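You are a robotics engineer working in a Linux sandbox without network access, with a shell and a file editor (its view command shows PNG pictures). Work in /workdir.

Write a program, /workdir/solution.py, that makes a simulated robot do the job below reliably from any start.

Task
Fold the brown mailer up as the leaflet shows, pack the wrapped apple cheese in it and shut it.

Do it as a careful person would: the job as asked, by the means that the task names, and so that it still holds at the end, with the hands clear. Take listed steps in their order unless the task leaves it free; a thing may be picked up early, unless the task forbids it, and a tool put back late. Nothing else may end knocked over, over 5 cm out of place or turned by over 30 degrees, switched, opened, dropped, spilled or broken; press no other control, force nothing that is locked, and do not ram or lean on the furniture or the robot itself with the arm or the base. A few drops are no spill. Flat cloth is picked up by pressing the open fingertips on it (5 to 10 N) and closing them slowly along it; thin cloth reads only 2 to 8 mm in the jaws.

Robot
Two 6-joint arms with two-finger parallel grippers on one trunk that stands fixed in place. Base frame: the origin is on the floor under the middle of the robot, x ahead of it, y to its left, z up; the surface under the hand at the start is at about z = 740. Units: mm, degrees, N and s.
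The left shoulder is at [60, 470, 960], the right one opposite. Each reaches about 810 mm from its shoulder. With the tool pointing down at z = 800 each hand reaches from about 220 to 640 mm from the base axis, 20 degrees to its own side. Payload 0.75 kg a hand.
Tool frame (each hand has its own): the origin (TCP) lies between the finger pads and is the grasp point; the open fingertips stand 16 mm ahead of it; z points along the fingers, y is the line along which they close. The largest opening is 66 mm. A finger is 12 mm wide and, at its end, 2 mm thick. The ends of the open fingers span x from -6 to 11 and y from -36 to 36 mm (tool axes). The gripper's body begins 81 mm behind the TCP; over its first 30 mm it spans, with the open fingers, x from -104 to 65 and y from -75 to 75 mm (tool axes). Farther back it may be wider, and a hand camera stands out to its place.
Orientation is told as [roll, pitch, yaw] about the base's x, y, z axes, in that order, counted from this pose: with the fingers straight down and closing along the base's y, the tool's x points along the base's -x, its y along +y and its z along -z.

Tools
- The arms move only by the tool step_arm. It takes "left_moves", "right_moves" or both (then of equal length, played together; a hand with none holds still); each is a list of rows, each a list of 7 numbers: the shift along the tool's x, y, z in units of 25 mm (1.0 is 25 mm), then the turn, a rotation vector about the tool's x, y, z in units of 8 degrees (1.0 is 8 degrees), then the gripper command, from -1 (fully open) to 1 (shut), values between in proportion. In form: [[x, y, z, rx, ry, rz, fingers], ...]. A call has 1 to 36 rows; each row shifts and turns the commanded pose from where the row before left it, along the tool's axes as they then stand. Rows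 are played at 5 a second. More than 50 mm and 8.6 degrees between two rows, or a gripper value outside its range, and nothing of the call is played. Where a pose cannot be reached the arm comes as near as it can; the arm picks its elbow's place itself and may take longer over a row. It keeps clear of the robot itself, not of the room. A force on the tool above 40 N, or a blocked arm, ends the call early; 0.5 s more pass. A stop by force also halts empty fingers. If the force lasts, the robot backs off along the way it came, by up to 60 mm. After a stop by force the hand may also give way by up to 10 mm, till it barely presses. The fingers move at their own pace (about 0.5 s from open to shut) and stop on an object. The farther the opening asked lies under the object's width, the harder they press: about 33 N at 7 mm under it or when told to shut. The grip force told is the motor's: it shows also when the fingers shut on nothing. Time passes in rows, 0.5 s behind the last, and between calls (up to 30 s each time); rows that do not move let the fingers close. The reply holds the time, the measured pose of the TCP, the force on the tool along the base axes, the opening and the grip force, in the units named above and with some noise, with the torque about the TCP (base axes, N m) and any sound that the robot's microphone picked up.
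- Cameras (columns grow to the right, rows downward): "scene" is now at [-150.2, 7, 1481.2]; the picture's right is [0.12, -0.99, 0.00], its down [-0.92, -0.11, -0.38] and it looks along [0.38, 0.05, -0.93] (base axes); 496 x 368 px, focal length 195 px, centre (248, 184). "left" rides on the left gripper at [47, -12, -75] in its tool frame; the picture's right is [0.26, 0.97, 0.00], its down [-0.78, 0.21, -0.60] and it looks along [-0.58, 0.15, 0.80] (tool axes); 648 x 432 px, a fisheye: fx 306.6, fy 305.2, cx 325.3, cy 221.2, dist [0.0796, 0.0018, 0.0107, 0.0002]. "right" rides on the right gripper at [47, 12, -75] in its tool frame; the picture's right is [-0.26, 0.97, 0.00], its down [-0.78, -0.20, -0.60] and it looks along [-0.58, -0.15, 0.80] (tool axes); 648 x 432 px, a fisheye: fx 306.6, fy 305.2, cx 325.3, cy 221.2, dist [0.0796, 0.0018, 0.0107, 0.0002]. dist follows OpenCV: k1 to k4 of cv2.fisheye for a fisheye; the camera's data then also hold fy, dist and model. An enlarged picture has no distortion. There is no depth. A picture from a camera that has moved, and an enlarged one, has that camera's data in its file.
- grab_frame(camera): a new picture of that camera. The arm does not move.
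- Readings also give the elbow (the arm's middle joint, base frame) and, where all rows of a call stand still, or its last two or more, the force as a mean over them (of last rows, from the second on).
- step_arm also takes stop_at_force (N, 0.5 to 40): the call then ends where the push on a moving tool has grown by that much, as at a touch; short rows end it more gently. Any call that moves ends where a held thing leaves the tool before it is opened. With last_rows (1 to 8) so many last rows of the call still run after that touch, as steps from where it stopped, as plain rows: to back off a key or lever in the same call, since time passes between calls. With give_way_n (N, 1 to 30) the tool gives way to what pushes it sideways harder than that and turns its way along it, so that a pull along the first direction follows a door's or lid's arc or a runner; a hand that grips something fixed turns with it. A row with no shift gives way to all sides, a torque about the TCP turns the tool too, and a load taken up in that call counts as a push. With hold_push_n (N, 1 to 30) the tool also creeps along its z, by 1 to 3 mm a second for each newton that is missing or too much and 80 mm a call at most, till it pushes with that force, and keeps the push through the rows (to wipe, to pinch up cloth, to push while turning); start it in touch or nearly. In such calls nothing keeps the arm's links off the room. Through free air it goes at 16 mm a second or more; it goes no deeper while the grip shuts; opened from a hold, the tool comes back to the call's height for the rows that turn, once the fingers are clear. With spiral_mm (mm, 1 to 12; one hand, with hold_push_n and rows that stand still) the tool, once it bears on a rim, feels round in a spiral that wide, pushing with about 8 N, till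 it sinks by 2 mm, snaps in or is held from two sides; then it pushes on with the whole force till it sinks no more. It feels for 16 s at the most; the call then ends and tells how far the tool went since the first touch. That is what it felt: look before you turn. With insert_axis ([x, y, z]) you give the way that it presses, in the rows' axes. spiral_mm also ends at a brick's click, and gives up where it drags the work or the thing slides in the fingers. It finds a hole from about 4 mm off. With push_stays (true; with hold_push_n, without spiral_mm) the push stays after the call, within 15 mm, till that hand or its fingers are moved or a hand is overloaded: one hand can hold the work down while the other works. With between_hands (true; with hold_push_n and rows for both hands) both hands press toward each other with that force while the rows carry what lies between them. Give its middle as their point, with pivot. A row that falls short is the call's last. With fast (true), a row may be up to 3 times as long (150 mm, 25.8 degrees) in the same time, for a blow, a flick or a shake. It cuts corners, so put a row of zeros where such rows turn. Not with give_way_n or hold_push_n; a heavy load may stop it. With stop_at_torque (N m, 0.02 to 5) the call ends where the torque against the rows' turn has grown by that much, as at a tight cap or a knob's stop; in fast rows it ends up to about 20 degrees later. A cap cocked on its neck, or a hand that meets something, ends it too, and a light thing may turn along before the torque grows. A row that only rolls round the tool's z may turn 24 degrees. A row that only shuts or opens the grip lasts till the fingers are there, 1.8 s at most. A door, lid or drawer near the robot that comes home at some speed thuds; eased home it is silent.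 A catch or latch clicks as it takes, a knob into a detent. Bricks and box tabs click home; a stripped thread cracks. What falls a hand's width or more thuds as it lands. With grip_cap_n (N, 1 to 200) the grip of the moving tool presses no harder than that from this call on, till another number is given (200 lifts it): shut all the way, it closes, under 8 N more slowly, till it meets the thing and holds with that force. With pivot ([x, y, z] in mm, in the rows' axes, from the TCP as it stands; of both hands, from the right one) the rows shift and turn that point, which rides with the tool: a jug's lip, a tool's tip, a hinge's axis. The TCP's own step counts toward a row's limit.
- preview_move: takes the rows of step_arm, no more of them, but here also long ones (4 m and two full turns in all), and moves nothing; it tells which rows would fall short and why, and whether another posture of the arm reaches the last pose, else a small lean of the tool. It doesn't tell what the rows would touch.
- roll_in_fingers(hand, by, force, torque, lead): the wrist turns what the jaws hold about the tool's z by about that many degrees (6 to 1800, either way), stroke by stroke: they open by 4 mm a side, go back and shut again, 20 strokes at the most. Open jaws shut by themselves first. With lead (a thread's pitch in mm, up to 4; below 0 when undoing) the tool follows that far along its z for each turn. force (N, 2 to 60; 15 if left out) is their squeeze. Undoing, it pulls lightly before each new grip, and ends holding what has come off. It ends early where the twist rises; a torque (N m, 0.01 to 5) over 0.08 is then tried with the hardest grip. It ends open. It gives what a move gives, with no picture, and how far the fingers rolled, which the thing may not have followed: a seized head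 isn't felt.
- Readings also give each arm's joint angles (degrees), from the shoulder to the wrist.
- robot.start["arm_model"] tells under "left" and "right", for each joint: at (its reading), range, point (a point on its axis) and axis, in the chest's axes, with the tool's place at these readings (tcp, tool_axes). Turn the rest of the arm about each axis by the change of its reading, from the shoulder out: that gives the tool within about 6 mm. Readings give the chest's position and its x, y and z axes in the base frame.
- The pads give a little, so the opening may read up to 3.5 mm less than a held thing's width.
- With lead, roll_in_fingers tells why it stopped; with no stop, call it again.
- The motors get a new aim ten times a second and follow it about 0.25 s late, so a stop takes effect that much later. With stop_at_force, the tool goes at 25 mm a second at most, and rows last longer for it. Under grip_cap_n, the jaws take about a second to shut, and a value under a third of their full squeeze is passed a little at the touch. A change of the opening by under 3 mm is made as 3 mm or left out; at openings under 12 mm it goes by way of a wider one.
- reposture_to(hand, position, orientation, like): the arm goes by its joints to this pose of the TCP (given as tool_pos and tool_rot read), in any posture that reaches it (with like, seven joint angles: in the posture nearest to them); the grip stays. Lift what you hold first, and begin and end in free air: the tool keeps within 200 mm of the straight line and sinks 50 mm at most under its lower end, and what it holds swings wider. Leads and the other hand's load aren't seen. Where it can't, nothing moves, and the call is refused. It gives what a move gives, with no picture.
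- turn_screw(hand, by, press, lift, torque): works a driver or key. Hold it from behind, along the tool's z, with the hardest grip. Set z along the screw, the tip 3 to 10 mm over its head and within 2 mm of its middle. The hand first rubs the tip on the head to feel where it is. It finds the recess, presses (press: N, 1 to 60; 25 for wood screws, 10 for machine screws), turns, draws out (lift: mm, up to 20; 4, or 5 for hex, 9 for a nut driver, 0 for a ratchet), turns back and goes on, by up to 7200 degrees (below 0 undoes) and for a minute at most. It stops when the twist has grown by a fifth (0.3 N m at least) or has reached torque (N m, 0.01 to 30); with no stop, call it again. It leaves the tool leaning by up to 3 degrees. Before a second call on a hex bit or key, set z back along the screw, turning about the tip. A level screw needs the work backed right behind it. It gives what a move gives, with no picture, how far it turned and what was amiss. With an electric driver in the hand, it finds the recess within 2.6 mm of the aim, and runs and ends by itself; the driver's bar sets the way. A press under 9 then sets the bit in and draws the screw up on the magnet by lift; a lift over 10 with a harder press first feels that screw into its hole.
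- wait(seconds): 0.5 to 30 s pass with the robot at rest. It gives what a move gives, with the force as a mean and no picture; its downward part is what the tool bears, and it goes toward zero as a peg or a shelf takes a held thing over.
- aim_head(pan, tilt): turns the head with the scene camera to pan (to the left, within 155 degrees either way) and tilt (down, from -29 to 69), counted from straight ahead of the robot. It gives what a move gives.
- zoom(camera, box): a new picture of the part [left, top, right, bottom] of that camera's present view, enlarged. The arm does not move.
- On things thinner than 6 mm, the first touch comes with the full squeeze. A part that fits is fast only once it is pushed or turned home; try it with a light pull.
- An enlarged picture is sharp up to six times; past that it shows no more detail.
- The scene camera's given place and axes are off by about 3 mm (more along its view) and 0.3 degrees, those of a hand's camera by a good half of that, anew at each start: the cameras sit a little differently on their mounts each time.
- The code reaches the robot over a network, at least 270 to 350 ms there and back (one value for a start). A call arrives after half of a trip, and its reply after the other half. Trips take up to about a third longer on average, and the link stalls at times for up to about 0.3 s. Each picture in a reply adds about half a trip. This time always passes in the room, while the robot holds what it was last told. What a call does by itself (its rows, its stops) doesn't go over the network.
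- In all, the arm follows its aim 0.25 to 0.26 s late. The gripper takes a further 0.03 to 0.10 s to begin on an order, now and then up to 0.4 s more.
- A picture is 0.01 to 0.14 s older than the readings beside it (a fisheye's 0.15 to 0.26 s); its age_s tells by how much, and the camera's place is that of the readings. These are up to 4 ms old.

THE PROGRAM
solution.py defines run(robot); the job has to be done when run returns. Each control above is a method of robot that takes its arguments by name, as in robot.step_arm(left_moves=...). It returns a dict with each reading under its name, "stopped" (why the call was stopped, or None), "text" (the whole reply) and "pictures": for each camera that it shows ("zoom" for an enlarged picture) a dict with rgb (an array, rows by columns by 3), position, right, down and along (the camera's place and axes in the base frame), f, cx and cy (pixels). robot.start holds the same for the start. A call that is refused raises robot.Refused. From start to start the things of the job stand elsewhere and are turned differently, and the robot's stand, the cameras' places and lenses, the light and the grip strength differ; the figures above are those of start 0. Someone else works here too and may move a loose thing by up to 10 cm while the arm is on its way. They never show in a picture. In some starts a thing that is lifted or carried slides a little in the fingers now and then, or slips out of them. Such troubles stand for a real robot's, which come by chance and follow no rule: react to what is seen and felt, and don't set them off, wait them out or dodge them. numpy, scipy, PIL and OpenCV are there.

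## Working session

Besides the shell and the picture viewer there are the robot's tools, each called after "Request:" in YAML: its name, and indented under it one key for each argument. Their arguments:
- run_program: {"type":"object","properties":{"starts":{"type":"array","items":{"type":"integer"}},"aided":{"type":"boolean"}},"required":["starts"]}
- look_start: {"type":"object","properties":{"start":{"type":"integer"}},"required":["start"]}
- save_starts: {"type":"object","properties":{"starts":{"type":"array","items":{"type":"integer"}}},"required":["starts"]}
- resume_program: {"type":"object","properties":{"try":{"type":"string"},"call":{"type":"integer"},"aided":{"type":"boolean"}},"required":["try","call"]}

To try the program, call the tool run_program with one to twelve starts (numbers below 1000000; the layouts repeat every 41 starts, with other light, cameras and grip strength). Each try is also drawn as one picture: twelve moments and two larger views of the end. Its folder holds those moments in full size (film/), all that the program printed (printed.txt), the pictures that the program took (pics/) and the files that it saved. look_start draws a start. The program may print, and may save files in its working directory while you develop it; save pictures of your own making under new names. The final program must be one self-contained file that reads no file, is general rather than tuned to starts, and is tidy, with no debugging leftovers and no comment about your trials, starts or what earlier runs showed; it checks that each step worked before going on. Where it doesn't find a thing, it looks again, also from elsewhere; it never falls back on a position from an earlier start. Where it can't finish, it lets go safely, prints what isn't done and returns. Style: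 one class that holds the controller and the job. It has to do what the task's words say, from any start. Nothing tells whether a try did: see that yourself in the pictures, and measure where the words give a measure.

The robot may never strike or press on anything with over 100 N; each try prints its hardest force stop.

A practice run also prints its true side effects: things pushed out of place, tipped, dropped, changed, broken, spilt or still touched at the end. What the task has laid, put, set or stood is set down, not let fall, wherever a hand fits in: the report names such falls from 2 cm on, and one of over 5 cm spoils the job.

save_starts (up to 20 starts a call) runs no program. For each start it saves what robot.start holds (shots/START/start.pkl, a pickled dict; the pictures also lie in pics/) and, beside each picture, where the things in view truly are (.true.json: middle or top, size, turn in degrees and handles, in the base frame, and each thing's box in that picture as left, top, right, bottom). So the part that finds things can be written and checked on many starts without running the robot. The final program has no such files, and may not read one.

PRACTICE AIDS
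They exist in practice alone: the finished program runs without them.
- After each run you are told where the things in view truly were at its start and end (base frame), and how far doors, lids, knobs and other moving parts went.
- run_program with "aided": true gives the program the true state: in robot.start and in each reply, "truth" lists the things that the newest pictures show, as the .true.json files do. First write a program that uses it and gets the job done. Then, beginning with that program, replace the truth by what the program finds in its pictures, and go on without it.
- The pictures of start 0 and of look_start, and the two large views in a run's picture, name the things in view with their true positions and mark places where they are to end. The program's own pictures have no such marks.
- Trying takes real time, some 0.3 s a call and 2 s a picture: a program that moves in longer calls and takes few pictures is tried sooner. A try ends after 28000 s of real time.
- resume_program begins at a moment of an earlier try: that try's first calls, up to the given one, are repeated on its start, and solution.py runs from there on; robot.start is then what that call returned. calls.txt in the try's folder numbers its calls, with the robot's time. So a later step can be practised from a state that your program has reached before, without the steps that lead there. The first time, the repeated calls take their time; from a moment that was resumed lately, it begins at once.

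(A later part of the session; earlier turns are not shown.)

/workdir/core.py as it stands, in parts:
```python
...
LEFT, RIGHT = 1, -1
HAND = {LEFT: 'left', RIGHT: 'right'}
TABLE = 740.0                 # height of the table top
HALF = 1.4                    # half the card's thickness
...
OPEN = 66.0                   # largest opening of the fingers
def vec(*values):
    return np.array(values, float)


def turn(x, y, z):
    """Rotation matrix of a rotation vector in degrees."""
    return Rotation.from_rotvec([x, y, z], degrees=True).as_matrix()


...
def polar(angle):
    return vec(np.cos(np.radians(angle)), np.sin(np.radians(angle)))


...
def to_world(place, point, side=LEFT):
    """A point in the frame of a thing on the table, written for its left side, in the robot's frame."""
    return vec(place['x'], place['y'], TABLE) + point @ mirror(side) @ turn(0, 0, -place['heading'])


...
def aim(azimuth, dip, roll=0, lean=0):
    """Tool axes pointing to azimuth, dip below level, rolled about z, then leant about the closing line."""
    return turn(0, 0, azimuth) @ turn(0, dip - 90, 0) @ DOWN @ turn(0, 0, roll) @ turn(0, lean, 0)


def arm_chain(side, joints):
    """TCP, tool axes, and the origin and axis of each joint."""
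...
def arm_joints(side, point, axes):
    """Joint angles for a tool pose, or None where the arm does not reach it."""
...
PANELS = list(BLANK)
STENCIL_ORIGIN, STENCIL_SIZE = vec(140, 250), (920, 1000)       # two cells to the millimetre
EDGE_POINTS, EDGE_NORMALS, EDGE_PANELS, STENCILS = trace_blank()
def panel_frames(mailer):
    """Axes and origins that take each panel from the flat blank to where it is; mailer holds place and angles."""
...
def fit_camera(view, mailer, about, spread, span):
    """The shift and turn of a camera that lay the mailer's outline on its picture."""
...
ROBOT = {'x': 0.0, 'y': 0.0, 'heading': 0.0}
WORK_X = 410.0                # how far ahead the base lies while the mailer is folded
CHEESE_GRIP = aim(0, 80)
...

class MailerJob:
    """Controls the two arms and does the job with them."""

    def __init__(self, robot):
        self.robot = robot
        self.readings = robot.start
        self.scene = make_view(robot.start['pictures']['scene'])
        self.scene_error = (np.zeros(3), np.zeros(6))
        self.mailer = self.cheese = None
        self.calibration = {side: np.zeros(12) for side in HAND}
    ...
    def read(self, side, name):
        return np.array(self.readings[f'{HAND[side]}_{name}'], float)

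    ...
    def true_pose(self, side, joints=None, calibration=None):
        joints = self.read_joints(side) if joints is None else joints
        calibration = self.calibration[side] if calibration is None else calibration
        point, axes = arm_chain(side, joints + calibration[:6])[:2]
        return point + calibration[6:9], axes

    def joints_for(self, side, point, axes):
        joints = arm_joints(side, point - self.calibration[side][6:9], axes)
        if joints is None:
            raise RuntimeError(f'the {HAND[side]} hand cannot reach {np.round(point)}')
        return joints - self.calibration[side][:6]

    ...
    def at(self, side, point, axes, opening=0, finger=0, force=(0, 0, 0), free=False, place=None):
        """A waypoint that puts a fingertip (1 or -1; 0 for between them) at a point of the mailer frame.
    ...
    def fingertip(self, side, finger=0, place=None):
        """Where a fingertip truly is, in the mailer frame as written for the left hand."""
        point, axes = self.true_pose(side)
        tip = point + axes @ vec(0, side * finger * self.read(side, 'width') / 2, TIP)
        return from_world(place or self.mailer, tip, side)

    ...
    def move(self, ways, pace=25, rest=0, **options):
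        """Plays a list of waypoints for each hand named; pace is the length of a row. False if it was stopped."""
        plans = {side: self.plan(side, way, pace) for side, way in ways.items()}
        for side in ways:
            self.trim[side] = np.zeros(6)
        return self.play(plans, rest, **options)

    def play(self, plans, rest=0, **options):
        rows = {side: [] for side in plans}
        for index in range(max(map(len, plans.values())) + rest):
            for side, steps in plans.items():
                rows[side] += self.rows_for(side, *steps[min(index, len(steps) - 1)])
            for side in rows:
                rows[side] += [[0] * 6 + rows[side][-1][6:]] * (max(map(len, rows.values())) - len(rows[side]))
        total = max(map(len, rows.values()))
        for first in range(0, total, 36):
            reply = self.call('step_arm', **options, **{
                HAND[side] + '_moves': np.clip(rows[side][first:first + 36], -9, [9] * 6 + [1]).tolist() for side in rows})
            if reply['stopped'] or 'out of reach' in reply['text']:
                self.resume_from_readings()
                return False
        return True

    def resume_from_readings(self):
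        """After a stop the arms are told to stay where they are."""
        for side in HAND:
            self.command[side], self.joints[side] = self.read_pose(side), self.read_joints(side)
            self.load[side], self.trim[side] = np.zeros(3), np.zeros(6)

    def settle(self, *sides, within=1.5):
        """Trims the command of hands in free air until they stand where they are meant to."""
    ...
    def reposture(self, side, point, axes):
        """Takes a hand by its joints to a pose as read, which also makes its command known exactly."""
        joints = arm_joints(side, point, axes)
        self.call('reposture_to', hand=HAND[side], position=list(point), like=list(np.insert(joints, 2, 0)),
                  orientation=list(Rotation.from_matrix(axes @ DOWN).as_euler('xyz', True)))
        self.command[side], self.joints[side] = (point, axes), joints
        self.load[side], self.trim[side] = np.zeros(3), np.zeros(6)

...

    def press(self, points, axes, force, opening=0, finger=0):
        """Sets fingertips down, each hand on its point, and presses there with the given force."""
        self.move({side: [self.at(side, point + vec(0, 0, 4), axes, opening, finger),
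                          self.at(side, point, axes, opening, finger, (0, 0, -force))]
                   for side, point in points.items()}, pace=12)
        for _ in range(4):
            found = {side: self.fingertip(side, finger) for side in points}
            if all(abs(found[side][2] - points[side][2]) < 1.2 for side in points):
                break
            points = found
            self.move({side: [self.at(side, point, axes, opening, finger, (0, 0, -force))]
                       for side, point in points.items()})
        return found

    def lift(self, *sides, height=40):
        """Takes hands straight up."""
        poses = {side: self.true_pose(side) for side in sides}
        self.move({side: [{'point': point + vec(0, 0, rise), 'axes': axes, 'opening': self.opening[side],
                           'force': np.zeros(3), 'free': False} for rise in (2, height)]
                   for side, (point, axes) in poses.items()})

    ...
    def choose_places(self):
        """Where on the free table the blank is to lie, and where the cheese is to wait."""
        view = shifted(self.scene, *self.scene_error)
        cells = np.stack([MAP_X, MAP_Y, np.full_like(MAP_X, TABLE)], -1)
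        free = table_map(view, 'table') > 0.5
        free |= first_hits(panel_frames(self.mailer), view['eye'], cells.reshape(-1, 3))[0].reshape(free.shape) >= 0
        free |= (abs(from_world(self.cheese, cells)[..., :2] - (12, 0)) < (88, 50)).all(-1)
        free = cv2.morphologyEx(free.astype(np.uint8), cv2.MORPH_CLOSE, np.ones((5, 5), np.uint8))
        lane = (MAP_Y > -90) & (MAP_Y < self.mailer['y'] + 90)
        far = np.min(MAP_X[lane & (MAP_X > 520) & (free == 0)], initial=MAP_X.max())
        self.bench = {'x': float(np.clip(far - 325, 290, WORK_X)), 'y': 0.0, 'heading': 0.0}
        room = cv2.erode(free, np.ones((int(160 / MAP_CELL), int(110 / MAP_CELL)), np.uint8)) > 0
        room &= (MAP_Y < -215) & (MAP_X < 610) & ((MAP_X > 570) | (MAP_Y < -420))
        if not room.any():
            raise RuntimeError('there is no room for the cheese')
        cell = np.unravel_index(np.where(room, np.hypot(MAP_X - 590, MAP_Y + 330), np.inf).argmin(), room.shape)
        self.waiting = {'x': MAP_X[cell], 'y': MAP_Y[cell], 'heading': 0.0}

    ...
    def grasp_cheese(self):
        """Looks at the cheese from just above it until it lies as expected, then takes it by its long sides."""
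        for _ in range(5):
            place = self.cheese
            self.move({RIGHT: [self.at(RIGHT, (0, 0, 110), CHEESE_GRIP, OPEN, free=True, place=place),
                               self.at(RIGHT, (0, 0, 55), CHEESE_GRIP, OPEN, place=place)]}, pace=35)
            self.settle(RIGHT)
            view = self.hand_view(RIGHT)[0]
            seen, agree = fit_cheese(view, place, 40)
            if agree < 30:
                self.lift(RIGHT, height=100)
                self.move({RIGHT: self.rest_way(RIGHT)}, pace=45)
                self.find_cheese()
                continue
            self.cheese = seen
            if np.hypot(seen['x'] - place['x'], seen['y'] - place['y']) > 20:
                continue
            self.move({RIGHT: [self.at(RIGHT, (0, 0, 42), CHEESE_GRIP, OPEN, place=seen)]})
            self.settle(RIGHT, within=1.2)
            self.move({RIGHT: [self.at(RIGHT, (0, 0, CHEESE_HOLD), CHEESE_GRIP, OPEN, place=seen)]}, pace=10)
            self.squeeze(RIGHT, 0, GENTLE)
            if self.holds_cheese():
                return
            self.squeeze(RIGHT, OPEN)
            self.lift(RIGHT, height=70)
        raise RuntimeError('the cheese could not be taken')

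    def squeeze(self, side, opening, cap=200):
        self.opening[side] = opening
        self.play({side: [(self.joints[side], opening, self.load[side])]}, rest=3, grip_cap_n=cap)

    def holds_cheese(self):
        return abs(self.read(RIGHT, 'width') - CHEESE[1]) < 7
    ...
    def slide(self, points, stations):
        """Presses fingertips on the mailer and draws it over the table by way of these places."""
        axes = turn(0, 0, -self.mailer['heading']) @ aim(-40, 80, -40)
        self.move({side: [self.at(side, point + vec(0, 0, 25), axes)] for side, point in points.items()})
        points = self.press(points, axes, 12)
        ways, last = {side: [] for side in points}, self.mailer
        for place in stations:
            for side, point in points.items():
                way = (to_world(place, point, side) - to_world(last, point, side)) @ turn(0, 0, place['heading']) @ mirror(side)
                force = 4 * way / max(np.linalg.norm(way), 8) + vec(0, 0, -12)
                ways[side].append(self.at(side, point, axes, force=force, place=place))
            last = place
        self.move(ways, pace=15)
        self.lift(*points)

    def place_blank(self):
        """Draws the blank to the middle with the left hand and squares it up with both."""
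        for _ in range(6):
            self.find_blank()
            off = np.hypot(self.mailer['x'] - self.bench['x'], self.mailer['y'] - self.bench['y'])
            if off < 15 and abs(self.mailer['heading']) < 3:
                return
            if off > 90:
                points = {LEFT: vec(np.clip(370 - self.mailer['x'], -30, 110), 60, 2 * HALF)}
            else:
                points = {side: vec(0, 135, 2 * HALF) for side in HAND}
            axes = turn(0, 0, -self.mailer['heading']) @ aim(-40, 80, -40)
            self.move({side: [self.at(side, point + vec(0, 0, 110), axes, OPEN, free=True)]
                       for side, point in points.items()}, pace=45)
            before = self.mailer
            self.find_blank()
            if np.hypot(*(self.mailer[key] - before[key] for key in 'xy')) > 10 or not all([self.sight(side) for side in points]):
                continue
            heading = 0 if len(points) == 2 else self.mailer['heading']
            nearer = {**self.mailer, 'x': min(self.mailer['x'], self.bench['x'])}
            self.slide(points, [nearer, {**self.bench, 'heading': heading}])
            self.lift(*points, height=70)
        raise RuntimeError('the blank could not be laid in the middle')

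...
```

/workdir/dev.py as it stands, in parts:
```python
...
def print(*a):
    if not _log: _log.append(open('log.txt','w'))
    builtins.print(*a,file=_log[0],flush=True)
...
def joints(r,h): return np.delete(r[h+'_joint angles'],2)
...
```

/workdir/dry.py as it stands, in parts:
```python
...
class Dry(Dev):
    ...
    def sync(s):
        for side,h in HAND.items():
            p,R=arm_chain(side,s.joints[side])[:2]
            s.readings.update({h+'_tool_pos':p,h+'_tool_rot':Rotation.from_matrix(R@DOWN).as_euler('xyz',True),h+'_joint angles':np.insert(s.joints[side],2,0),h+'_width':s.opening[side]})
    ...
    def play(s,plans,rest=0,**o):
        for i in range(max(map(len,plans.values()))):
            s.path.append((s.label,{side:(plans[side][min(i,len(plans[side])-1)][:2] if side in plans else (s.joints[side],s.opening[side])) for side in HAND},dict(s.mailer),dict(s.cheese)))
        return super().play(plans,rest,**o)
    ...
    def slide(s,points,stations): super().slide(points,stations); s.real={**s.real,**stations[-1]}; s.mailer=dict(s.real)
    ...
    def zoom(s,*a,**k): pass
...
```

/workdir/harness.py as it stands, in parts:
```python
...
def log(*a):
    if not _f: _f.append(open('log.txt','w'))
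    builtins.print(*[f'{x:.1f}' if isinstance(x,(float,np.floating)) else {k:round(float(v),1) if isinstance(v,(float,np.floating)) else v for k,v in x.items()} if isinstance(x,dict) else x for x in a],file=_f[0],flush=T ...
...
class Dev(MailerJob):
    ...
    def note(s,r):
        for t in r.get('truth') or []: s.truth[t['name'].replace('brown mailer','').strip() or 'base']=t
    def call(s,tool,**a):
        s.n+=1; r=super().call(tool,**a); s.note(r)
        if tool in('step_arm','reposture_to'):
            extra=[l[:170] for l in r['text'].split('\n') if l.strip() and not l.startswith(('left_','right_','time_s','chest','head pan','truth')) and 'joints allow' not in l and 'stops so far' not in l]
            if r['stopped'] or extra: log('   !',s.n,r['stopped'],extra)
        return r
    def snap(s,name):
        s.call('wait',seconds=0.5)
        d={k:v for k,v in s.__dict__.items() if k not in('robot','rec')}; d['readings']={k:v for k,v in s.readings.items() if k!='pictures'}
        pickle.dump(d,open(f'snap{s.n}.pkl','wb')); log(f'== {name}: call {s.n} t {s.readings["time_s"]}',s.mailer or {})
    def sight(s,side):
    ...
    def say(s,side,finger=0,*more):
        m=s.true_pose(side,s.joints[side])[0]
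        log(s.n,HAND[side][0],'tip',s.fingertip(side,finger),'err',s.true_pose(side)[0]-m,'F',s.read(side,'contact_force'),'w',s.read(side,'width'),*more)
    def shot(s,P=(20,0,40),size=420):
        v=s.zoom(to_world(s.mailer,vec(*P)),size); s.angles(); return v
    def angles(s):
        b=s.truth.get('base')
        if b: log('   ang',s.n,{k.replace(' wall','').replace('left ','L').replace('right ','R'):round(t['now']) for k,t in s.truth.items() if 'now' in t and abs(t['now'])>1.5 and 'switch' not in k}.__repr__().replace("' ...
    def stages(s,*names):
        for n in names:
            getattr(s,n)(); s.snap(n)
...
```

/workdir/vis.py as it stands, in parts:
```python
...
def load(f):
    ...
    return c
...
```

View /workdir/pics/a.png

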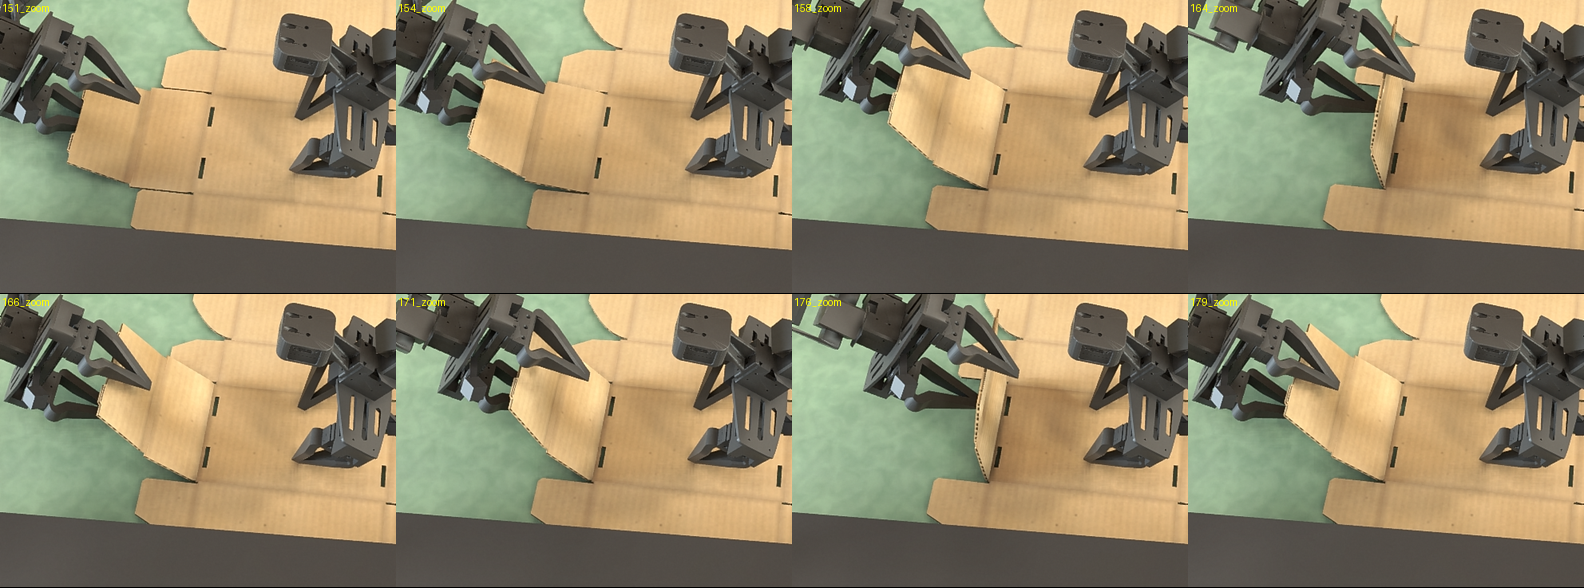

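```bash
cd /workdir
cat > col.py <<'E'
"""approximate clearance checker (dev)"""
from core import *
from scipy.spatial import cKDTree
from scipy.ndimage import distance_transform_edt
DT=[distance_transform_edt(s==0)/2 for s in STENCILS]
def box(x,y,z,h=6):
    g=np.stack(np.meshgrid(*[np.linspace(a,b,2+int(abs(b-a)/h)) for a,b in(x,y,z)],indexing='ij'),-1)
    m=np.ones(g.shape[:3],bool); m[1:-1,1:-1,1:-1]=0; return g[m]
def parts(side,w):
    P={}
    for f in(1,-1):
        pts=[box((-6-.3*d,6+.3*d),(f*w/2,f*(w/2+2+.4*min(d,72))),(16-d,16-d),4) for d in np.arange(0,92,3.)]
        pts=np.concatenate(pts); n=f*side
        P[f'tip{n:+d}']=pts[pts[:,2]>0]; P[f'fin{n:+d}']=pts[pts[:,2]<=0]
    P['rail']=np.r_[box((-18,18),(-75,75),(-77,-97)),box((-32,32),(-45,45),(-77,-111))]
    P['d405']=np.r_[box((-104,-58),(-22,22),(-81,-125)),box((-60,-30),(-12,12),(-100,-125))]
    P['eye']=box((38,65),(-12*side-9,-12*side+9),(-68,-100))
    P['body']=box((-32,32),(-32,32),(-111,-235),8)
    return P
def cloud(side,p,R,w,q=None):
    P={k:p+v@R.T for k,v in parts(side,w).items()}
    q=arm_joints(side,p,R) if q is None else q
    if q is not None:
        o=arm_chain(side,q)[2]; a,b=o[2],o[3]; u=(b-a)/300; v=np.cross(u,(0,0,1)); v/=np.linalg.norm(v); n=np.cross(u,v)
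        P['arm']=np.array([a+u*t+28*(v*np.cos(k)+n*np.sin(k)) for t in range(0,301,15) for k in np.arange(0,6.28,.6)])
    return P
def clear(poses,mailer,lim=8,skip=('tip',)):
    """poses: side->(point,axes,opening)"""
    C={s:cloud(s,*v) for s,v in poses.items()}; out={}
    A,O=panel_frames(mailer)
    for s,P in C.items():
        for k,pts in P.items():
            n=HAND[s][0]+'.'+k
            if not k.startswith(skip):
                out[n,'table']=pts[:,2].min()-TABLE
                for i,name in enumerate(PANELS):
                    l=(pts-O[i])@A[i]; c=np.clip(np.round((l[:,:2]+STENCIL_ORIGIN)*2),0,vec(*STENCIL_SIZE)-1).astype(int)
                    out[n,name]=np.hypot(DT[i][c[:,0],c[:,1]],l[:,2]).min()-HALF
            out[n,'plate']=np.hypot(np.maximum(pts[:,0]-180,0),np.maximum(abs(pts[:,2]-814)-19,0)).min()
    if len(C)==2:
        for k,a in C[LEFT].items():
            t=cKDTree(a)
            for j,b in C[RIGHT].items(): out['l.'+k,'r.'+j]=t.query(b,distance_upper_bound=30)[0].min()-8
    return {k:v for k,v in out.items() if v<lim}
def sweep(items,lim=8):
    """items: (tag,{side:waypoint},mailer) -> worst clearances"""
    worst={}; qs={}
    for tag,ways,m in items:
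        for s,w in ways.items():
            q=arm_joints(s,w['point'],w['axes'])
            if q is None: print('UNREACHABLE',tag,HAND[s])
            else: qs.setdefault(s,[]).append(q)
        for k,v in clear({s:(w['point'],w['axes'],w['opening']) for s,w in ways.items()},m,lim).items():
            worst.setdefault(k,[]).append((v,tag))
    print('  ',{HAND[s][0]:f'q5 {np.min(q,0)[4]:.0f}..{np.max(q,0)[4]:.0f} q4 {np.min(q,0)[3]:.0f}..{np.max(q,0)[3]:.0f} q6 {np.min(q,0)[5]:.0f}..{np.max(q,0)[5]:.0f}' for s,q in qs.items()})
    print('  ','; '.join(f'{a}/{b} {min(v)[0]:.0f}@{v[0][1]}'+(f'-{v[-1][1]}' if len(v)>1 else '') for (a,b),v in worst.items()))
class J(MailerJob):
    def __init__(s,x=330): s.mailer={'x':x,'y':0,'heading':0}
E
cat > t4.py <<'E'
from col import *
def back_pose(j,a,r=85,Y=76,push=0):
    el=np.interp(a,(10,30,55,125,140),(26,20,10,10,16)); w=np.interp(a,(10,50,120,140),(66,50,40,30))
    # closing line follows the lid normal
    roll=np.interp(a,(10,50,140),(0,45,135))
    A=aim(-90,el,-90-roll)
    P=vec(61.5+r*polar(a)[0]+1.4*polar(a)[1],Y,1.4+r*polar(a)[1]-1.4*polar(a)[0])
    return j.at(LEFT,P,A,w,1)
for x0 in(305,400):
    j=J(x0); print(x0,'B2')
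    h=j.at(RIGHT,(-22,20,6),aim(-60,55),50)
    sweep([(a,{LEFT:back_pose(j,a),RIGHT:h},{**j.mailer,'back':a,'left inner':18,'right inner':18}) for a in range(10,111,10)])
    h=j.at(RIGHT,(-18,153,6),aim(-90,50),56); print('B3')
    sweep([(a,{LEFT:back_pose(j,a),RIGHT:h},{**j.mailer,'back':a,'front':80,'left inner':18,'right inner':18}) for a in range(50,141,10)])
    print(back_pose(j,90)['axes'].round(2))
E
python3 t4.py
```

```text
305 B2
UNREACHABLE 10 right
UNREACHABLE 20 right
UNREACHABLE 30 right
UNREACHABLE 40 right
UNREACHABLE 50 right
UNREACHABLE 60 right
UNREACHABLE 70 right
UNREACHABLE 80 right
UNREACHABLE 90 right
UNREACHABLE 100 right
UNREACHABLE 110 right
   {'l': 'q5 52..71 q4 96..117 q6 -48..33'}
   l.fin+1/lid 3@10-110; l.fin+1/left back ear 5@10-70; l.fin+1/left wing -1@10-110; r.rail/plate 0@10-110; l.fin-1/lid -1@40-50; l.fin-1/left wing -1@40-60; l.d405/table -11@70-110; l.eye/left wing 6@70-80; l.d405/left inner -1@100-110; r.rail/lid 5@110; r.rail/right wing 3@110; r.d405/lid -1@110; r.d405/tuck -1@110
B3
   {'l': 'q5 66..72 q4 106..122 q6 -13..56', 'r': 'q5 32..32 q4 105..105 q6 -152..-152'}
   l.fin+1/lid 3@50-140; l.fin+1/left wing -1@50-140; l.fin-1/lid -1@50; l.fin-1/left wing -1@50-140; r.fin-1/right inner 8@50-140; r.fin+1/right inner 8@50-140; l.fin+1/left back ear 5@60-70; l.d405/table -18@70-140; l.eye/left wing 6@70-80; l.d405/left inner -1@100-140; r.d405/right wing 2@110-120; l.fin-1/left back ear -1@120-140; l.fin-1/back 4@130-140; l.rail/left inner -0@140; r.fin+1/right back ear 7@140
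[[-0.09 -1.    0.  ]
 [-0.17  0.02 -0.98]
 [ 0.98 -0.09 -0.17]]
400 B2
   {'l': 'q5 56..68 q4 81..106 q6 -28..47', 'r': 'q5 6..6 q4 39..39 q6 -44..-44'}
   l.fin+1/lid 3@10-110; l.fin+1/left back ear 5@10-70; l.fin+1/left wing -1@10-110; l.fin-1/lid -1@40-50; l.fin-1/left wing -1@40-60; l.d405/table -11@70-110; l.eye/left wing 6@70-80; l.d405/left inner -1@100-110; r.rail/lid 5@110; r.rail/right wing 3@110; r.d405/lid -1@110; r.d405/tuck -1@110
B3
   {'l': 'q5 64..69 q4 95..108 q6 4..70', 'r': 'q5 35..35 q4 79..79 q6 -131..-131'}
   l.fin+1/lid 3@50-140; l.fin+1/left wing -1@50-140; l.fin-1/lid -1@50; l.fin-1/left wing -1@50-140; r.fin-1/right inner 8@50-140; r.fin+1/right inner 8@50-140; l.fin+1/left back ear 5@60-70; l.d405/table -18@70-140; l.eye/left wing 6@70-80; l.d405/left inner -1@100-140; r.d405/right wing 2@110-120; l.fin-1/left back ear -1@120-140; l.fin-1/back 4@130-140; l.rail/left inner -0@140; r.fin+1/right back ear 7@140
[[-0.09 -1.    0.  ]
 [-0.17  0.02 -0.98]
 [ 0.98 -0.09 -0.17]]
```

```bash
cd /workdir && sed -i 's/-90-roll/-90+roll/; s/(-22,20,6),aim(-60,55),50/(-24,20,6),aim(-90,52),50/; s/range(10,111,10)/range(10,101,10)/' t4.py && python3 t4.py
```

```text
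305 B2
UNREACHABLE 100 left
   {'l': 'q5 52..70 q4 96..118 q6 -158..-48', 'r': 'q5 21..21 q4 90..90 q6 -118..-118'}
   l.fin+1/lid 3@10-100; l.fin+1/left back ear 7@10; l.fin+1/left wing -1@10-100; r.rail/back 3@100; r.rail/lid -1@100; r.rail/right back ear 7@100; r.rail/right wing -1@100
B3
UNREACHABLE 100 left
UNREACHABLE 110 left
   {'l': 'q5 66..74 q4 110..126 q6 -158..164', 'r': 'q5 32..32 q4 105..105 q6 -152..-152'}
   l.fin+1/lid 4@50-140; l.fin+1/left wing -1@50-140; r.fin-1/right inner 8@50-140; r.fin+1/right inner 8@50-140; r.d405/right wing 2@110-120; l.eye/left inner 3@120-140; l.fin-1/left front ear 7@140; l.rail/left inner -0@140; r.fin+1/right back ear 7@140
[[-0.09  1.    0.  ]
 [ 0.17  0.02 -0.98]
 [-0.98 -0.09 -0.17]]
400 B2
   {'l': 'q5 56..68 q4 81..108 q6 -156..-28', 'r': 'q5 29..29 q4 65..65 q6 -100..-100'}
   l.fin+1/lid 3@10-100; l.fin+1/left back ear 7@10; l.fin+1/left wing -1@10-100; r.rail/back 3@100; r.rail/lid -1@100; r.rail/right back ear 7@100; r.rail/right wing -1@100
B3
UNREACHABLE 120 left
   {'l': 'q5 64..69 q4 99..112 q6 -169..167', 'r': 'q5 35..35 q4 79..79 q6 -131..-131'}
   l.fin+1/lid 4@50-140; l.fin+1/left wing -1@50-140; r.fin-1/right inner 8@50-140; r.fin+1/right inner 8@50-140; r.d405/right wing 2@110-120; l.eye/left inner 3@120-140; l.fin-1/left front ear 7@140; l.rail/left inner -0@140; r.fin+1/right back ear 7@140
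[[-0.09  1.    0.  ]
 [ 0.17  0.02 -0.98]
 [-0.98 -0.09 -0.17]]
```

```bash
cd /workdir && cat > t4.py <<'E'
from col import *
def back_pose(j,a,r=83,Y=76):
    el=np.interp(a,(10,30,55,120,140),(26,20,10,10,24))
    A=aim(-90,el,np.interp(a,(10,50,95),(-90,-48,-16)))
    P=vec(61.5+r*polar(a)[0]+1.4*polar(a)[1],Y,1.4+r*polar(a)[1]-1.4*polar(a)[0])
    return j.at(LEFT,P,A,66,1)
I={'left inner':18,'right inner':18}
for x0 in(305,400):
    j=J(x0); print(x0,'B2')
    h=j.at(RIGHT,(-24,20,6),aim(-90,52),50)
    sweep([(a,{LEFT:back_pose(j,a),RIGHT:h},{**j.mailer,'back':a,**I}) for a in range(10,96,5)],5)
h=j.at(RIGHT,(-20,154,6),aim(-90,48),56); print('B3')
sweep([(a,{LEFT:back_pose(j,a),RIGHT:h},{**j.mailer,'back':a,'front':80,**I}) for a in range(40,141,10)],5)
print('F1')
for x0 in (380,410):
  j=J(x0)
  sweep([(a,{LEFT:j.at(LEFT,(-62,50,2.8),turn(0,a,0)@aim(-90,90),64,1)},{**j.mailer,'back':45,'front':a,**I}) for a in range(0,51,10)],10)
  for az in(-65,-78):
    print('F2',az)
    def fp(a,r=46,Y=62):
        P=vec(-61.5-r*polar(a)[0]-1.4*polar(a)[1],Y,1.4+r*polar(a)[1]-1.4*polar(a)[0])
        return j.at(LEFT,P,aim(az,np.interp(a,(20,140),(26,30)),-90),66,1)
    h=j.at(RIGHT,(35,-5,6),aim(-90,50),20)
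    sweep([(a,{LEFT:fp(a),RIGHT:h},{**j.mailer,'back':45,'front':a,**I}) for a in range(20,141,10)],10)
E
python3 t4.py
```

```text
305 B2
   {'l': 'q5 52..71 q4 96..120 q6 -149..-48', 'r': 'q5 21..21 q4 90..90 q6 -118..-118'}
   l.fin+1/left wing -1@10-95; l.fin+1/lid 3@15-80; r.rail/lid -0@95; r.rail/right wing 1@95
400 B2
   {'l': 'q5 56..68 q4 81..108 q6 -135..-29', 'r': 'q5 29..29 q4 65..65 q6 -100..-100'}
   l.fin+1/left wing -1@10-95; l.fin+1/lid 3@15-80; r.rail/lid -0@95; r.rail/right wing 1@95
B3
   {'l': 'q5 54..69 q4 95..113 q6 -141..-74', 'r': 'q5 36..36 q4 83..83 q6 -136..-136'}
   l.fin+1/lid 3@40-80; l.fin+1/left wing -1@40-140; r.d405/right wing 5@110; l.fin+1/left back ear 5@120; l.fin-1/left wing -1@130-140; l.fin-1/lid 4@140
F1
UNREACHABLE 50 left
   {'l': 'q5 51..93 q4 0..29 q6 -47..-28'}
   l.fin+1/base 5@40-50; l.fin+1/table 7@50
F2 -65
UNREACHABLE 20 left
UNREACHABLE 30 left
UNREACHABLE 40 left
UNREACHABLE 50 left
UNREACHABLE 60 left
   {'r': 'q5 33..33 q4 59..59 q6 -94..-94', 'l': 'q5 37..42 q4 156..168 q6 -85..-79'}
   l.fin+1/front -1@20-140; l.fin+1/left front ear -1@20-140; l.eye/plate 3@20; l.body/plate 0@20-30; r.fin-1/base 10@20-140; r.fin+1/base 10@20-140; r.rail/lid 10@20-140; r.rail/front 3@100-120; r.fin-1/front 6@140
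F2 -78
   {'l': 'q5 40..52 q4 129..151 q6 -83..-66', 'r': 'q5 33..33 q4 59..59 q6 -94..-94'}
   l.fin+1/front -1@20-140; l.fin+1/left front ear -1@20-140; r.fin-1/base 10@20-140; r.fin+1/base 10@20-140; r.rail/lid 10@20-140; r.rail/front 3@100-120; r.fin-1/front 6@140
UNREACHABLE 50 left
   {'l': 'q5 54..100 q4 0..28 q6 -47..-31'}
   l.fin+1/base 5@40-50; l.fin+1/table 7@50
F2 -65
   {'l': 'q5 35..50 q4 149..169 q6 -87..-74', 'r': 'q5 36..36 q4 55..55 q6 -90..-90'}
   l.fin+1/front -1@20-140; l.fin+1/left front ear -1@20-140; r.fin-1/base 10@20-140; r.fin+1/base 10@20-140; r.rail/lid 10@20-140; r.rail/front 3@100-120; r.fin-1/front 6@140
F2 -78
   {'l': 'q5 39..50 q4 122..144 q6 -79..-61', 'r': 'q5 36..36 q4 55..55 q6 -90..-90'}
   l.fin+1/front -1@20-140; l.fin+1/left front ear -1@20-140; r.fin-1/base 10@20-140; r.fin+1/base 10@20-140; r.rail/lid 10@20-140; r.rail/front 3@100-120; r.fin-1/front 6@140
```

```bash
cd /workdir && python3 - <<'E'
s=open('core.py').read()
s=s.replace('''class MailerJob:
    """Controls''','''class Stopped(Exception):
    """A move was cut short."""


class MailerJob:
    """Controls''')
s=s.replace('''pace is the length of a row. False if it was stopped."""''','''pace is the length of a row."""''')
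s=s.replace('''        return self.play(plans, rest, **options)''','''        self.play(plans, rest, **options)''')
s=s.replace('''                self.resume_from_readings()
                return False
        return True
''','''                self.resume_from_readings()
                raise Stopped(reply['stopped'])
''')
a=s.index('    def press(self'); b=s.index('    def lift(self')
s=s[:a]+'''    def press(self, points, axes, force, opening=0, finger=0):
        """Sets fingertips down, each hand on its point of the card, and presses there; tells where they stand."""
        points = {side: vec(*point, 2 * HALF + 6.5 * abs(axes[2, 0])) for side, point in points.items()}
        self.move({side: [self.at(side, point + vec(0, 0, 5), axes, opening, finger)] for side, point in points.items()})
        self.settle(*points)
        self.move({side: [self.at(side, point, axes, opening, finger, (0, 0, -6))] for side, point in points.items()}, pace=4)
        points = {side: self.fingertip(side, finger) for side in points}
        self.move({side: [self.at(side, point, axes, opening, finger, (0, 0, -force))] for side, point in points.items()})
        return points

'''+s[b:]
s=s.replace('''    def squeeze(self, side, opening, cap=200):
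        self.opening[side] = opening
        self.play({side: [(self.joints[side], opening, self.load[side])]}, rest=3, grip_cap_n=cap)

''','')
s=s.replace('''    def lift(self''','''    def squeeze(self, sides, opening, cap=200):
        self.play({side: [(self.joints[side], opening, self.load[side])] for side in sides}, rest=3, grip_cap_n=cap)

    def lift(self''')
s=s.replace('self.squeeze(RIGHT,','self.squeeze([RIGHT],')
s=s.replace('''self.at(side, point + vec(0, 0, 25), axes)] for side, point in points.items()})
        points = self.press''','''self.at(side, (*point, 28), axes)] for side, point in points.items()})
        points = self.press''')
s=s.replace('''points = {LEFT: vec(np.clip(370 - self.mailer['x'], -30, 110), 60, 2 * HALF)}''','''points = {LEFT: (np.clip(370 - self.mailer['x'], -30, 110), 60)}''')
s=s.replace('''points = {side: vec(0, 135, 2 * HALF) for side in HAND}''','''points = {side: (0, 135) for side in HAND}''')
s=s.replace('''self.at(side, point + vec(0, 0, 110), axes, OPEN, free=True)]''','''self.at(side, (*point, 110), axes, OPEN, free=True)]''')
s=s.replace("float(np.clip(far - 325, 290, WORK_X))","float(np.clip(far - 325, 290, FLAT_X))")
s=s.replace("WORK_X = 410.0                # how far ahead the base lies while the mailer is folded","FLAT_X, WORK_X = 345.0, 385.0  # how far ahead the base lies while the blank is flat, and later\nSTANDBY = (0, 270, 120), aim(-90, 60, -90)")
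s+='''
    # ------------------------------------------------------------ folding

    def angle(self, name, side=None):
        return self.mailer.get(f'{HAND[side]} {name}' if side else name, 0)

    def stand_by(self, *sides):
        self.move({side: [self.at(side, *STANDBY, OPEN, free=True)] for side in sides or HAND}, pace=45)

    def recover(self):
        """After a stop: lets go, draws both hands back and up, and makes their commands known again."""
        for way in ((0, 0, -50), None):
            try:
                if way:
                    poses = {side: self.true_pose(side) for side in HAND}
                    self.move({side: [{'point': point + axes @ way, 'axes': axes, 'opening': self.read(side, 'width'),
                                       'force': np.zeros(3), 'free': False}] for side, (point, axes) in poses.items()})
                else:
                    self.lift(*HAND, height=70)
            except Stopped:
                continue
        for side in HAND:
            goal = self.at(side, *STANDBY)
            self.reposture(side, goal['point'], goal['axes'])

    def hold(self, side, point, dip, opening):
        """Holds the mailer down with two fingertips."""
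        axes = aim(-90, dip)
        self.move({side: [self.at(side, (point[0], point[1] + 40, 85), axes, opening, free=True),
                          self.at(side, (*point, 25), axes, opening)]}, pace=40)
        self.press({side: point}, axes, 18, opening)

    def let_go(self, side):
        self.lift(side, height=30)
        point = self.fingertip(side)
        self.move({side: [self.at(side, point + vec(0, 30, 50), aim(-90, 55), self.opening[side]),
                          self.at(side, *STANDBY, OPEN, free=True)]}, pace=40)

    def crease(self, sides, heel, outward, upright, angle):
        """Lifts a flat flap: one fingertip presses by its crease, the other grips its edge, and the hand tips over."""
        outward = vec(*outward, 0)
        finger = -int(np.sign(upright[:, 1] @ outward))

        def tipped(by):
            return turn(*by * np.cross(outward, (0, 0, 1))) @ upright

        def tip_over(angles):
            self.move({side: [{**self.at(side, heels[side], tipped(by), widths[side], finger, (0, 0, -14)), 'opening': 0}
                              for by in angles] for side in sides}, pace=10)

        self.move({side: [self.at(side, (*heel, 70), tipped(-1.7), OPEN, finger, free=True)] for side in sides}, pace=40)
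        self.press({side: heel for side in sides}, tipped(-1.7), 7, OPEN, finger)
        self.squeeze(sides, 0, 9)
        heels = {side: self.fingertip(side, finger) for side in sides}
        widths = {side: self.read(side, 'width') for side in sides}
        self.note_crease(sides, finger)
        tip_over((-1.7, -1.7, -1.2, -0.7, 0, 1, 3, 7))
        self.note_crease(sides, finger)
        if all(self.read(side, 'width') > 52 for side in sides):
            widths = {side: self.read(side, 'width') for side in sides}
            tip_over((20, angle, angle, angle))
            self.note_crease(sides, finger, True)
            tip_over((20,))
        self.move({side: [self.at(side, heels[side], tipped(20 if self.read(side, 'width') > 52 else 5), OPEN, finger)] for side in sides},
                  rest=1, grip_cap_n=200)
        self.lift(*sides, height=70)

    def note_crease(self, *a): pass

    def crease_inner_wall(self, side):
        self.crease([side], (0, 165.5), (0, 1), aim(0, 90), 45)
        self.stand_by(side)

    def crease_back_wall(self):
        self.crease(HAND, (58, 112), (1, 0), aim(-90, 83), 50)
        self.stand_by()

    def crease_front_wall(self):
        self.crease([LEFT], (-61.3, 70), (-1, 0), aim(-90, 90), 45)
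        self.stand_by(LEFT)

    def behind_lid(self, angle, inset=76, reach=83):
        """The left hand straddling the lid's side edge, its lower finger behind the lid."""
        along, up = polar(angle)
        point = vec(61.5 + reach * along + HALF * up, inset, max(HALF + reach * up - HALF * along, 6))
        axes = aim(-90, np.interp(angle, (10, 30, 55, 120, 140), (26, 20, 10, 10, 24)), np.interp(angle, (10, 50, 95), (-90, -48, -16)))
        return self.at(LEFT, point, axes, OPEN, 1)

    def swing_back_wall(self, peaks):
        first = max(self.angle('back') - 14, 2)
        self.move({LEFT: [{**self.behind_lid(first + 14, 200), 'free': True}, self.behind_lid(first, 165)]}, pace=40)
        self.settle(LEFT)
        self.move({LEFT: [self.behind_lid(first, 112), self.behind_lid(first + 12, 76)]}, pace=12)
        last = first + 12
        for peak in peaks:
            self.move({LEFT: [self.behind_lid(angle) for angle in np.linspace(last, peak, 2 + int(abs(peak - last) / 7))]},
                      pace=12, rest=10 * (peak > last))
            self.note_peak()
            last = peak
        self.move({LEFT: [self.behind_lid(last, 180)]})
        self.stand_by(LEFT)

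    def note_peak(self): pass

    def raise_back_wall(self):
        self.hold(RIGHT, (-24, 20), 52, 50)
        self.swing_back_wall((92, 42))
        self.let_go(RIGHT)

    def overbend_back_wall(self):
        self.hold(RIGHT, (-20, 152), 48, 56)
        self.swing_back_wall((140, 78))
        self.let_go(RIGHT)

    def behind_front_wall(self, angle, inset=70, reach=46):
        along, up = polar(angle)
        point = vec(-61.5 - reach * along - (HALF + 6) * up, inset, max(HALF + reach * up - (HALF + 2) * along, 5))
        return self.at(LEFT, point, aim(-78, 26 + angle / 30, -90), OPEN, 1)

    def overbend_front_wall(self):
        self.hold(RIGHT, (36, -5), 50, 20)
        first = max(self.angle('front') - 16, 4)
        self.move({LEFT: [{**self.behind_front_wall(first + 50, 200), 'free': True}, self.behind_front_wall(first, 165, 52)]}, pace=40)
        self.settle(LEFT)
        self.move({LEFT: [self.behind_front_wall(first, 115, 52), self.behind_front_wall(first + 14)]}, pace=12)
        last = first + 14
        for peak in (142, 70):
            self.move({LEFT: [self.behind_front_wall(angle) for angle in np.linspace(last, peak, 2 + int(abs(peak - last) / 9))]},
                      pace=12, rest=10 * (peak > last))
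            self.note_peak()
            last = peak
        self.move({LEFT: [self.behind_front_wall(last - 10, 180)]})
        self.stand_by(LEFT)
        self.let_go(RIGHT)

    def draw_forward(self):
        points = {side: (0, 135) for side in HAND}
        axes = turn(0, 0, -self.mailer['heading']) @ aim(-40, 80, -40)
        self.move({side: [self.at(side, (*point, 90), axes, free=True)] for side, point in points.items()}, pace=45)
        self.slide(points, [{'x': WORK_X, 'y': 0, 'heading': 0}])
        self.lift(*points, height=50)
        self.stand_by()
'''
open('core.py','w').write(s)
h=open('harness.py').read()
h=h.replace('''    def stages(s''','''    def true_state(s):
        b=s.truth['base']; m={'x':b['centre'][0],'y':b['centre'][1],'heading':b['yaw']+90}
        for k,t in s.truth.items():
            if 'now' in t and 'switch' not in k: m[k.replace('wall top','top').replace(' wall','').replace('lid wing','wing').replace(' flap','')]=t['now']
        return m
    def note_crease(s,sides,f,shot=False):
        for side in sides: s.say(side,f,s.fingertip(side,-f),s.read(side,'grip_force'))
        if shot: s.shot(size=600)
    def note_peak(s):
        for side in HAND: s.say(side,side==LEFT)
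        s.shot(size=600)
    def look(s,*names):
        v=s.zoom(to_world(s.mailer,vec(30,0,50)),560); s.angles(); m=s.true_state()
        if not hasattr(s,'bias'): s.bias={k:s.mailer[k]-m[k] for k in'xy'}
        for k in'xy': m[k]+=s.bias[k]
        pickle.dump((s.last_zoom,s.scene_error,s.mailer,m),open(f'look{s.n}.pkl','wb'))
        about=to_world(m,(0,0,0)); c,_,agree,found=fit_camera(v,m,about,vec(3,3,.01,.001,.001,1),5)
        s.mailer={**m,'x':m['x']-c[0],'y':m['y']-c[1],'heading':m['heading']-c[5]}
    def step(s,name,*a):
        log('>>',name,*a)
        try: getattr(s,name)(*a)
        except Stopped as e: log('STOP',str(e)[:60]); s.recover()
        s.look(); s.snap(name)
    def stages(s''')
h=h.replace('''s.note(r)
        if tool in''','''s.note(r)
        if tool=='zoom': s.last_zoom=r['pictures']['zoom']
        if tool in''')
h=h.replace('''t {s.readings["time_s"]}',s.mailer or {})''','''t {s.readings["time_s"]}',*[s.mailer[k] for k in('x','y','heading')])''')
h=h.replace("log('   !',s.n,r['stopped'],extra)","log('   !',s.n,r['stopped'] or extra)")
open('harness.py','w').write(h)
E
cat > solution.py <<'E'
import sys; sys.path.insert(0,'/workdir')
from harness import *
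@guard
def run(robot):
    d=Dev(robot,'023_start39')
    d.stand_by(); d.look()
    d.step('crease_inner_wall',LEFT); d.step('crease_inner_wall',RIGHT)
    d.step('crease_back_wall')
    if d.angle('back')<5: return
    d.step('raise_back_wall'); d.step('draw_forward'); d.step('crease_front_wall')
    if d.angle('front')<10: return
    d.step('overbend_front_wall'); d.step('overbend_back_wall')
E
cat > dr.py <<'E'
"""dry run of solution.py with clearance report per step; EFFECT gives the angles that each step leaves"""
import sys,dry,harness
from dry import *
import solution,col
EFFECT={'crease_inner_wall':{'{} inner':20},'crease_back_wall':{'back':12},'raise_back_wall':{'back':44},'crease_front_wall':{'front':20},'overbend_front_wall':{'front':80},'overbend_back_wall':{'back':80,'lid':5},
'fold_ears':{'{} front ear':75,'{} back ear':75},'raise_side_wall':{'{} outer':45},'roll_side_wall':{'{} outer':90,'{} top':90,'{} inner':90,'{} front ear':90,'{} back ear':90,'front':86,'back':86},'fold_wing':{'{} wing':75},'fold_tuck':{'tuck':80}}
d=Dry(39); d.real=d.mailer={'x':float(sys.argv[1]) if len(sys.argv)>1 else 330.,'y':0.,'heading':0.}
if len(sys.argv)>2: d.mailer.update(eval(sys.argv[2]))
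for s in HAND:
    w=d.at(s,*STANDBY); d.joints[s]=d.joints_for(s,w['point'],w['axes']); d.command[s]=arm_chain(s,d.joints[s])[:2]
d.sync(); solution.Dev=lambda *a:d
for h in HAND.values(): d.readings[h+'_grip_force']=0
d.look=lambda *a:None; d.note_peak=d.note_crease=lambda *a:None
rd=d.read; d.read=lambda s,n:np.array(60.) if n=='width' and d.opening[s]==0 and d.label.startswith(('crease','pack')) else rd(s,n)
def step(name,*a):
    d.path=[]; d.label=name; getattr(d,name)(*a); W={}
    for i,(l,st,m,c) in enumerate(d.path):
        if i%2: continue
        for k,v in col.clear({s:(*arm_chain(s,q)[:2],60 if w==0 and name.startswith(('crease','pack')) else w) for s,(q,w) in st.items()},m,4).items(): W.setdefault(k,[]).append((v,i))
    q=np.array([[p[1][s][0] for s in HAND] for p in d.path])
    print(name,a,len(q),'rows q5min',q[:,:,4].min(0).round(),'|q4,q6|max',abs(q[:,:,3::2]).max((0,1)).round(),'; '.join(f'{a}/{b} {min(v)[0]:.0f}@{v[0][1]}-{v[-1][1]}' for (a,b),v in W.items()))
    d.mailer={**d.mailer,**{k.format(HAND[a[0]] if a else ''):v for k,v in EFFECT.get(name,{}).items()}}; d.real=d.mailer
d.step=step
solution.run(None)
E
python3 dr.py
```

```text
crease_inner_wall (1,) 53 rows q5min [36. 44.] |q4,q6|max [43. 65.] 
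crease_inner_wall (-1,) 53 rows q5min [44. 36.] |q4,q6|max [43. 65.] 
crease_back_wall () 73 rows q5min [24. 24.] |q4,q6|max [99. 55.] 
raise_back_wall () 105 rows q5min [44. 22.] |q4,q6|max [116. 142.] l.fin+1/left wing -1@36-40
draw_forward () 35 rows q5min [30. 30.] |q4,q6|max [41. 56.] 
crease_front_wall () 68 rows q5min [48. 48.] |q4,q6|max [41. 50.] 
overbend_front_wall () 105 rows q5min [40. 34.] |q4,q6|max [149.  93.] l.fin+1/left front ear -1@36-44; l.fin+1/front -1@42-44
overbend_back_wall () 110 rows q5min [48. 36.] |q4,q6|max [115. 143.] l.fin+1/left wing -1@42-46; l.fin+1/lid 4@44-44
```

Request:
resume_program:
  try: "023_start39"
  call: 85
  aided: true

```text
start 39: the program ran to its end; ended at 193 s after 48 calls; force stops 0; side effects: none; picture: runs/028_start39/film.png
truly, at the start (base frame, mm): brown mailer middle [320.0, 117.0, 741.0], turned -89.0 degrees; wrapped apple cheese middle [266.0, -230.0, 756.0], turned -92.0 degrees; brown mailer inside top [324.0, 117.0, 743.0], turned -89.0 degrees; brown mailer left outer wall middle [316.0, 247.0, 741.0], turned to 0.0 degrees (shut 90.0, open 0.0); brown mailer right inner wall middle [325.0, -82.0, 741.0], turned to 0.0 degrees (shut 90.0, open 0.0); brown mailer back wall middle [413.0, 120.0, 741.0], turned to -0.0 degrees (shut 90.0, open 0.0); brown mailer right wall top middle [324.0, -47.0, 741.0], turned to 0.0 degrees (shut 90.0, open 0.0); brown mailer front wall middle [227.0, 115.0, 741.0], turned to 0.0 degrees (shut 90.0, open 0.0); brown mailer right front ear middle [231.0, -7.0, 741.0], turned to -0.0 degrees (shut 90.0, open 0.0); brown mailer right outer wall middle [323.0, -13.0, 741.0], turned to 0.0 degrees (shut 90.0, open 0.0); brown mailer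 left back ear middle [408.0, 242.0, 741.0], turned to 0.0 degrees (shut 90.0, open 0.0); brown mailer left wall top middle [315.0, 282.0, 741.0], turned to 0.0 degrees (shut 90.0, open 0.0); brown mailer left front ear middle [225.0, 237.0, 741.0], turned to -0.0 degrees (shut 90.0, open 0.0); brown mailer left inner wall middle [314.0, 316.0, 741.0], turned to 0.0 degrees (shut 90.0, open 0.0); brown mailer right back ear middle [414.0, -3.0, 741.0], turned to 0.0 degrees (shut 90.0, open 0.0); brown mailer lid middle [504.0, 122.0, 741.0], turned to 0.0 degrees (shut 90.0, open 0.0)
truly, at the end (base frame, mm): brown mailer middle [399.0, -65.0, 745.0], turned -142.0 degrees; wrapped apple cheese middle [590.0, -333.0, 756.0], turned -90.0 degrees; brown mailer inside top [402.0, -68.0, 747.0], turned -142.0 degrees; brown mailer right back ear middle [360.0, -213.0, 750.0], turned to -1.3 degrees (shut 90.0, open 0.0); brown mailer right lid wing middle [428.0, -278.0, 762.0], turned to 0.1 degrees (shut 90.0, open 0.0); brown mailer right wall top middle [270.0, -167.0, 745.0], turned to 1.0 degrees (shut 90.0, open 0.0); brown mailer right inner wall middle [243.0, -189.0, 746.0], turned to 1.0 degrees (shut 90.0, open 0.0); brown mailer right outer wall middle [298.0, -146.0, 745.0], turned to -0.1 degrees (shut 90.0, open 0.0); brown mailer back wall middle [457.0, -138.0, 751.0], turned to 2.5 degrees (shut 90.0, open 0.0); brown mailer lid middle [514.0, -209.0, 762.0], turned to 2.6 degrees (shut 90.0, open 0.0); brown mailer right front ear middle [247.0, -69.0, 743.0], turned to 1.0 degrees (shut 90.0, open 0.0); brown mailer tuck flap middle [568.0, -277.0, 774.0], turned to 0.6 degrees (shut 90.0, open 0.0); brown mailer left front ear middle [438.0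, 83.0, 743.0], turned to 1.0 degrees (shut 90.0, open 0.0); brown mailer front wall middle [342.0, 8.0, 742.0], turned to 1.5 degrees (shut 90.0, open 0.0); brown mailer left lid wing middle [601.0, -141.0, 762.0], turned to 1.3 degrees (shut 90.0, open 0.0); brown mailer left back ear middle [552.0, -61.0, 751.0], turned to 0.1 degrees (shut 90.0, open 0.0)
truly, parts that move: brown mailer left outer wall turns from 90 (shut) to 0 (open) degrees: 0 at the start, -0.5 to 1.4 on the way, 1.4 at the end; brown mailer right inner wall turns from 90 (shut) to 0 (open) degrees: 0 at the start, 0 to 1 on the way, 1 at the end; brown mailer back wall turns from 90 (shut) to 0 (open) degrees: -0 at the start, -2.3 to 2.5 on the way, 2.5 at the end; brown mailer right wall top turns from 90 (shut) to 0 (open) degrees: 0 at the start, 0 to 1 on the way, 1 at the end; brown mailer front wall turns from 90 (shut) to 0 (open) degrees: 0 at the start, 0 to 1.5 on the way, 1.5 at the end; brown mailer right front ear turns from 90 (shut) to 0 (open) degrees: -0 at the start, -0 to 1 on the way, 1 at the end; brown mailer right outer wall turns from 90 (shut) to 0 (open) degrees: 0 at the start, -2.4 to 0 on the way, -0.1 at the end; brown mailer left back ear turns from 90 (shut) to 0 (open) degrees: 0 at the start, -0.2 to 0.1 on the way, 0.1 at the end
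```

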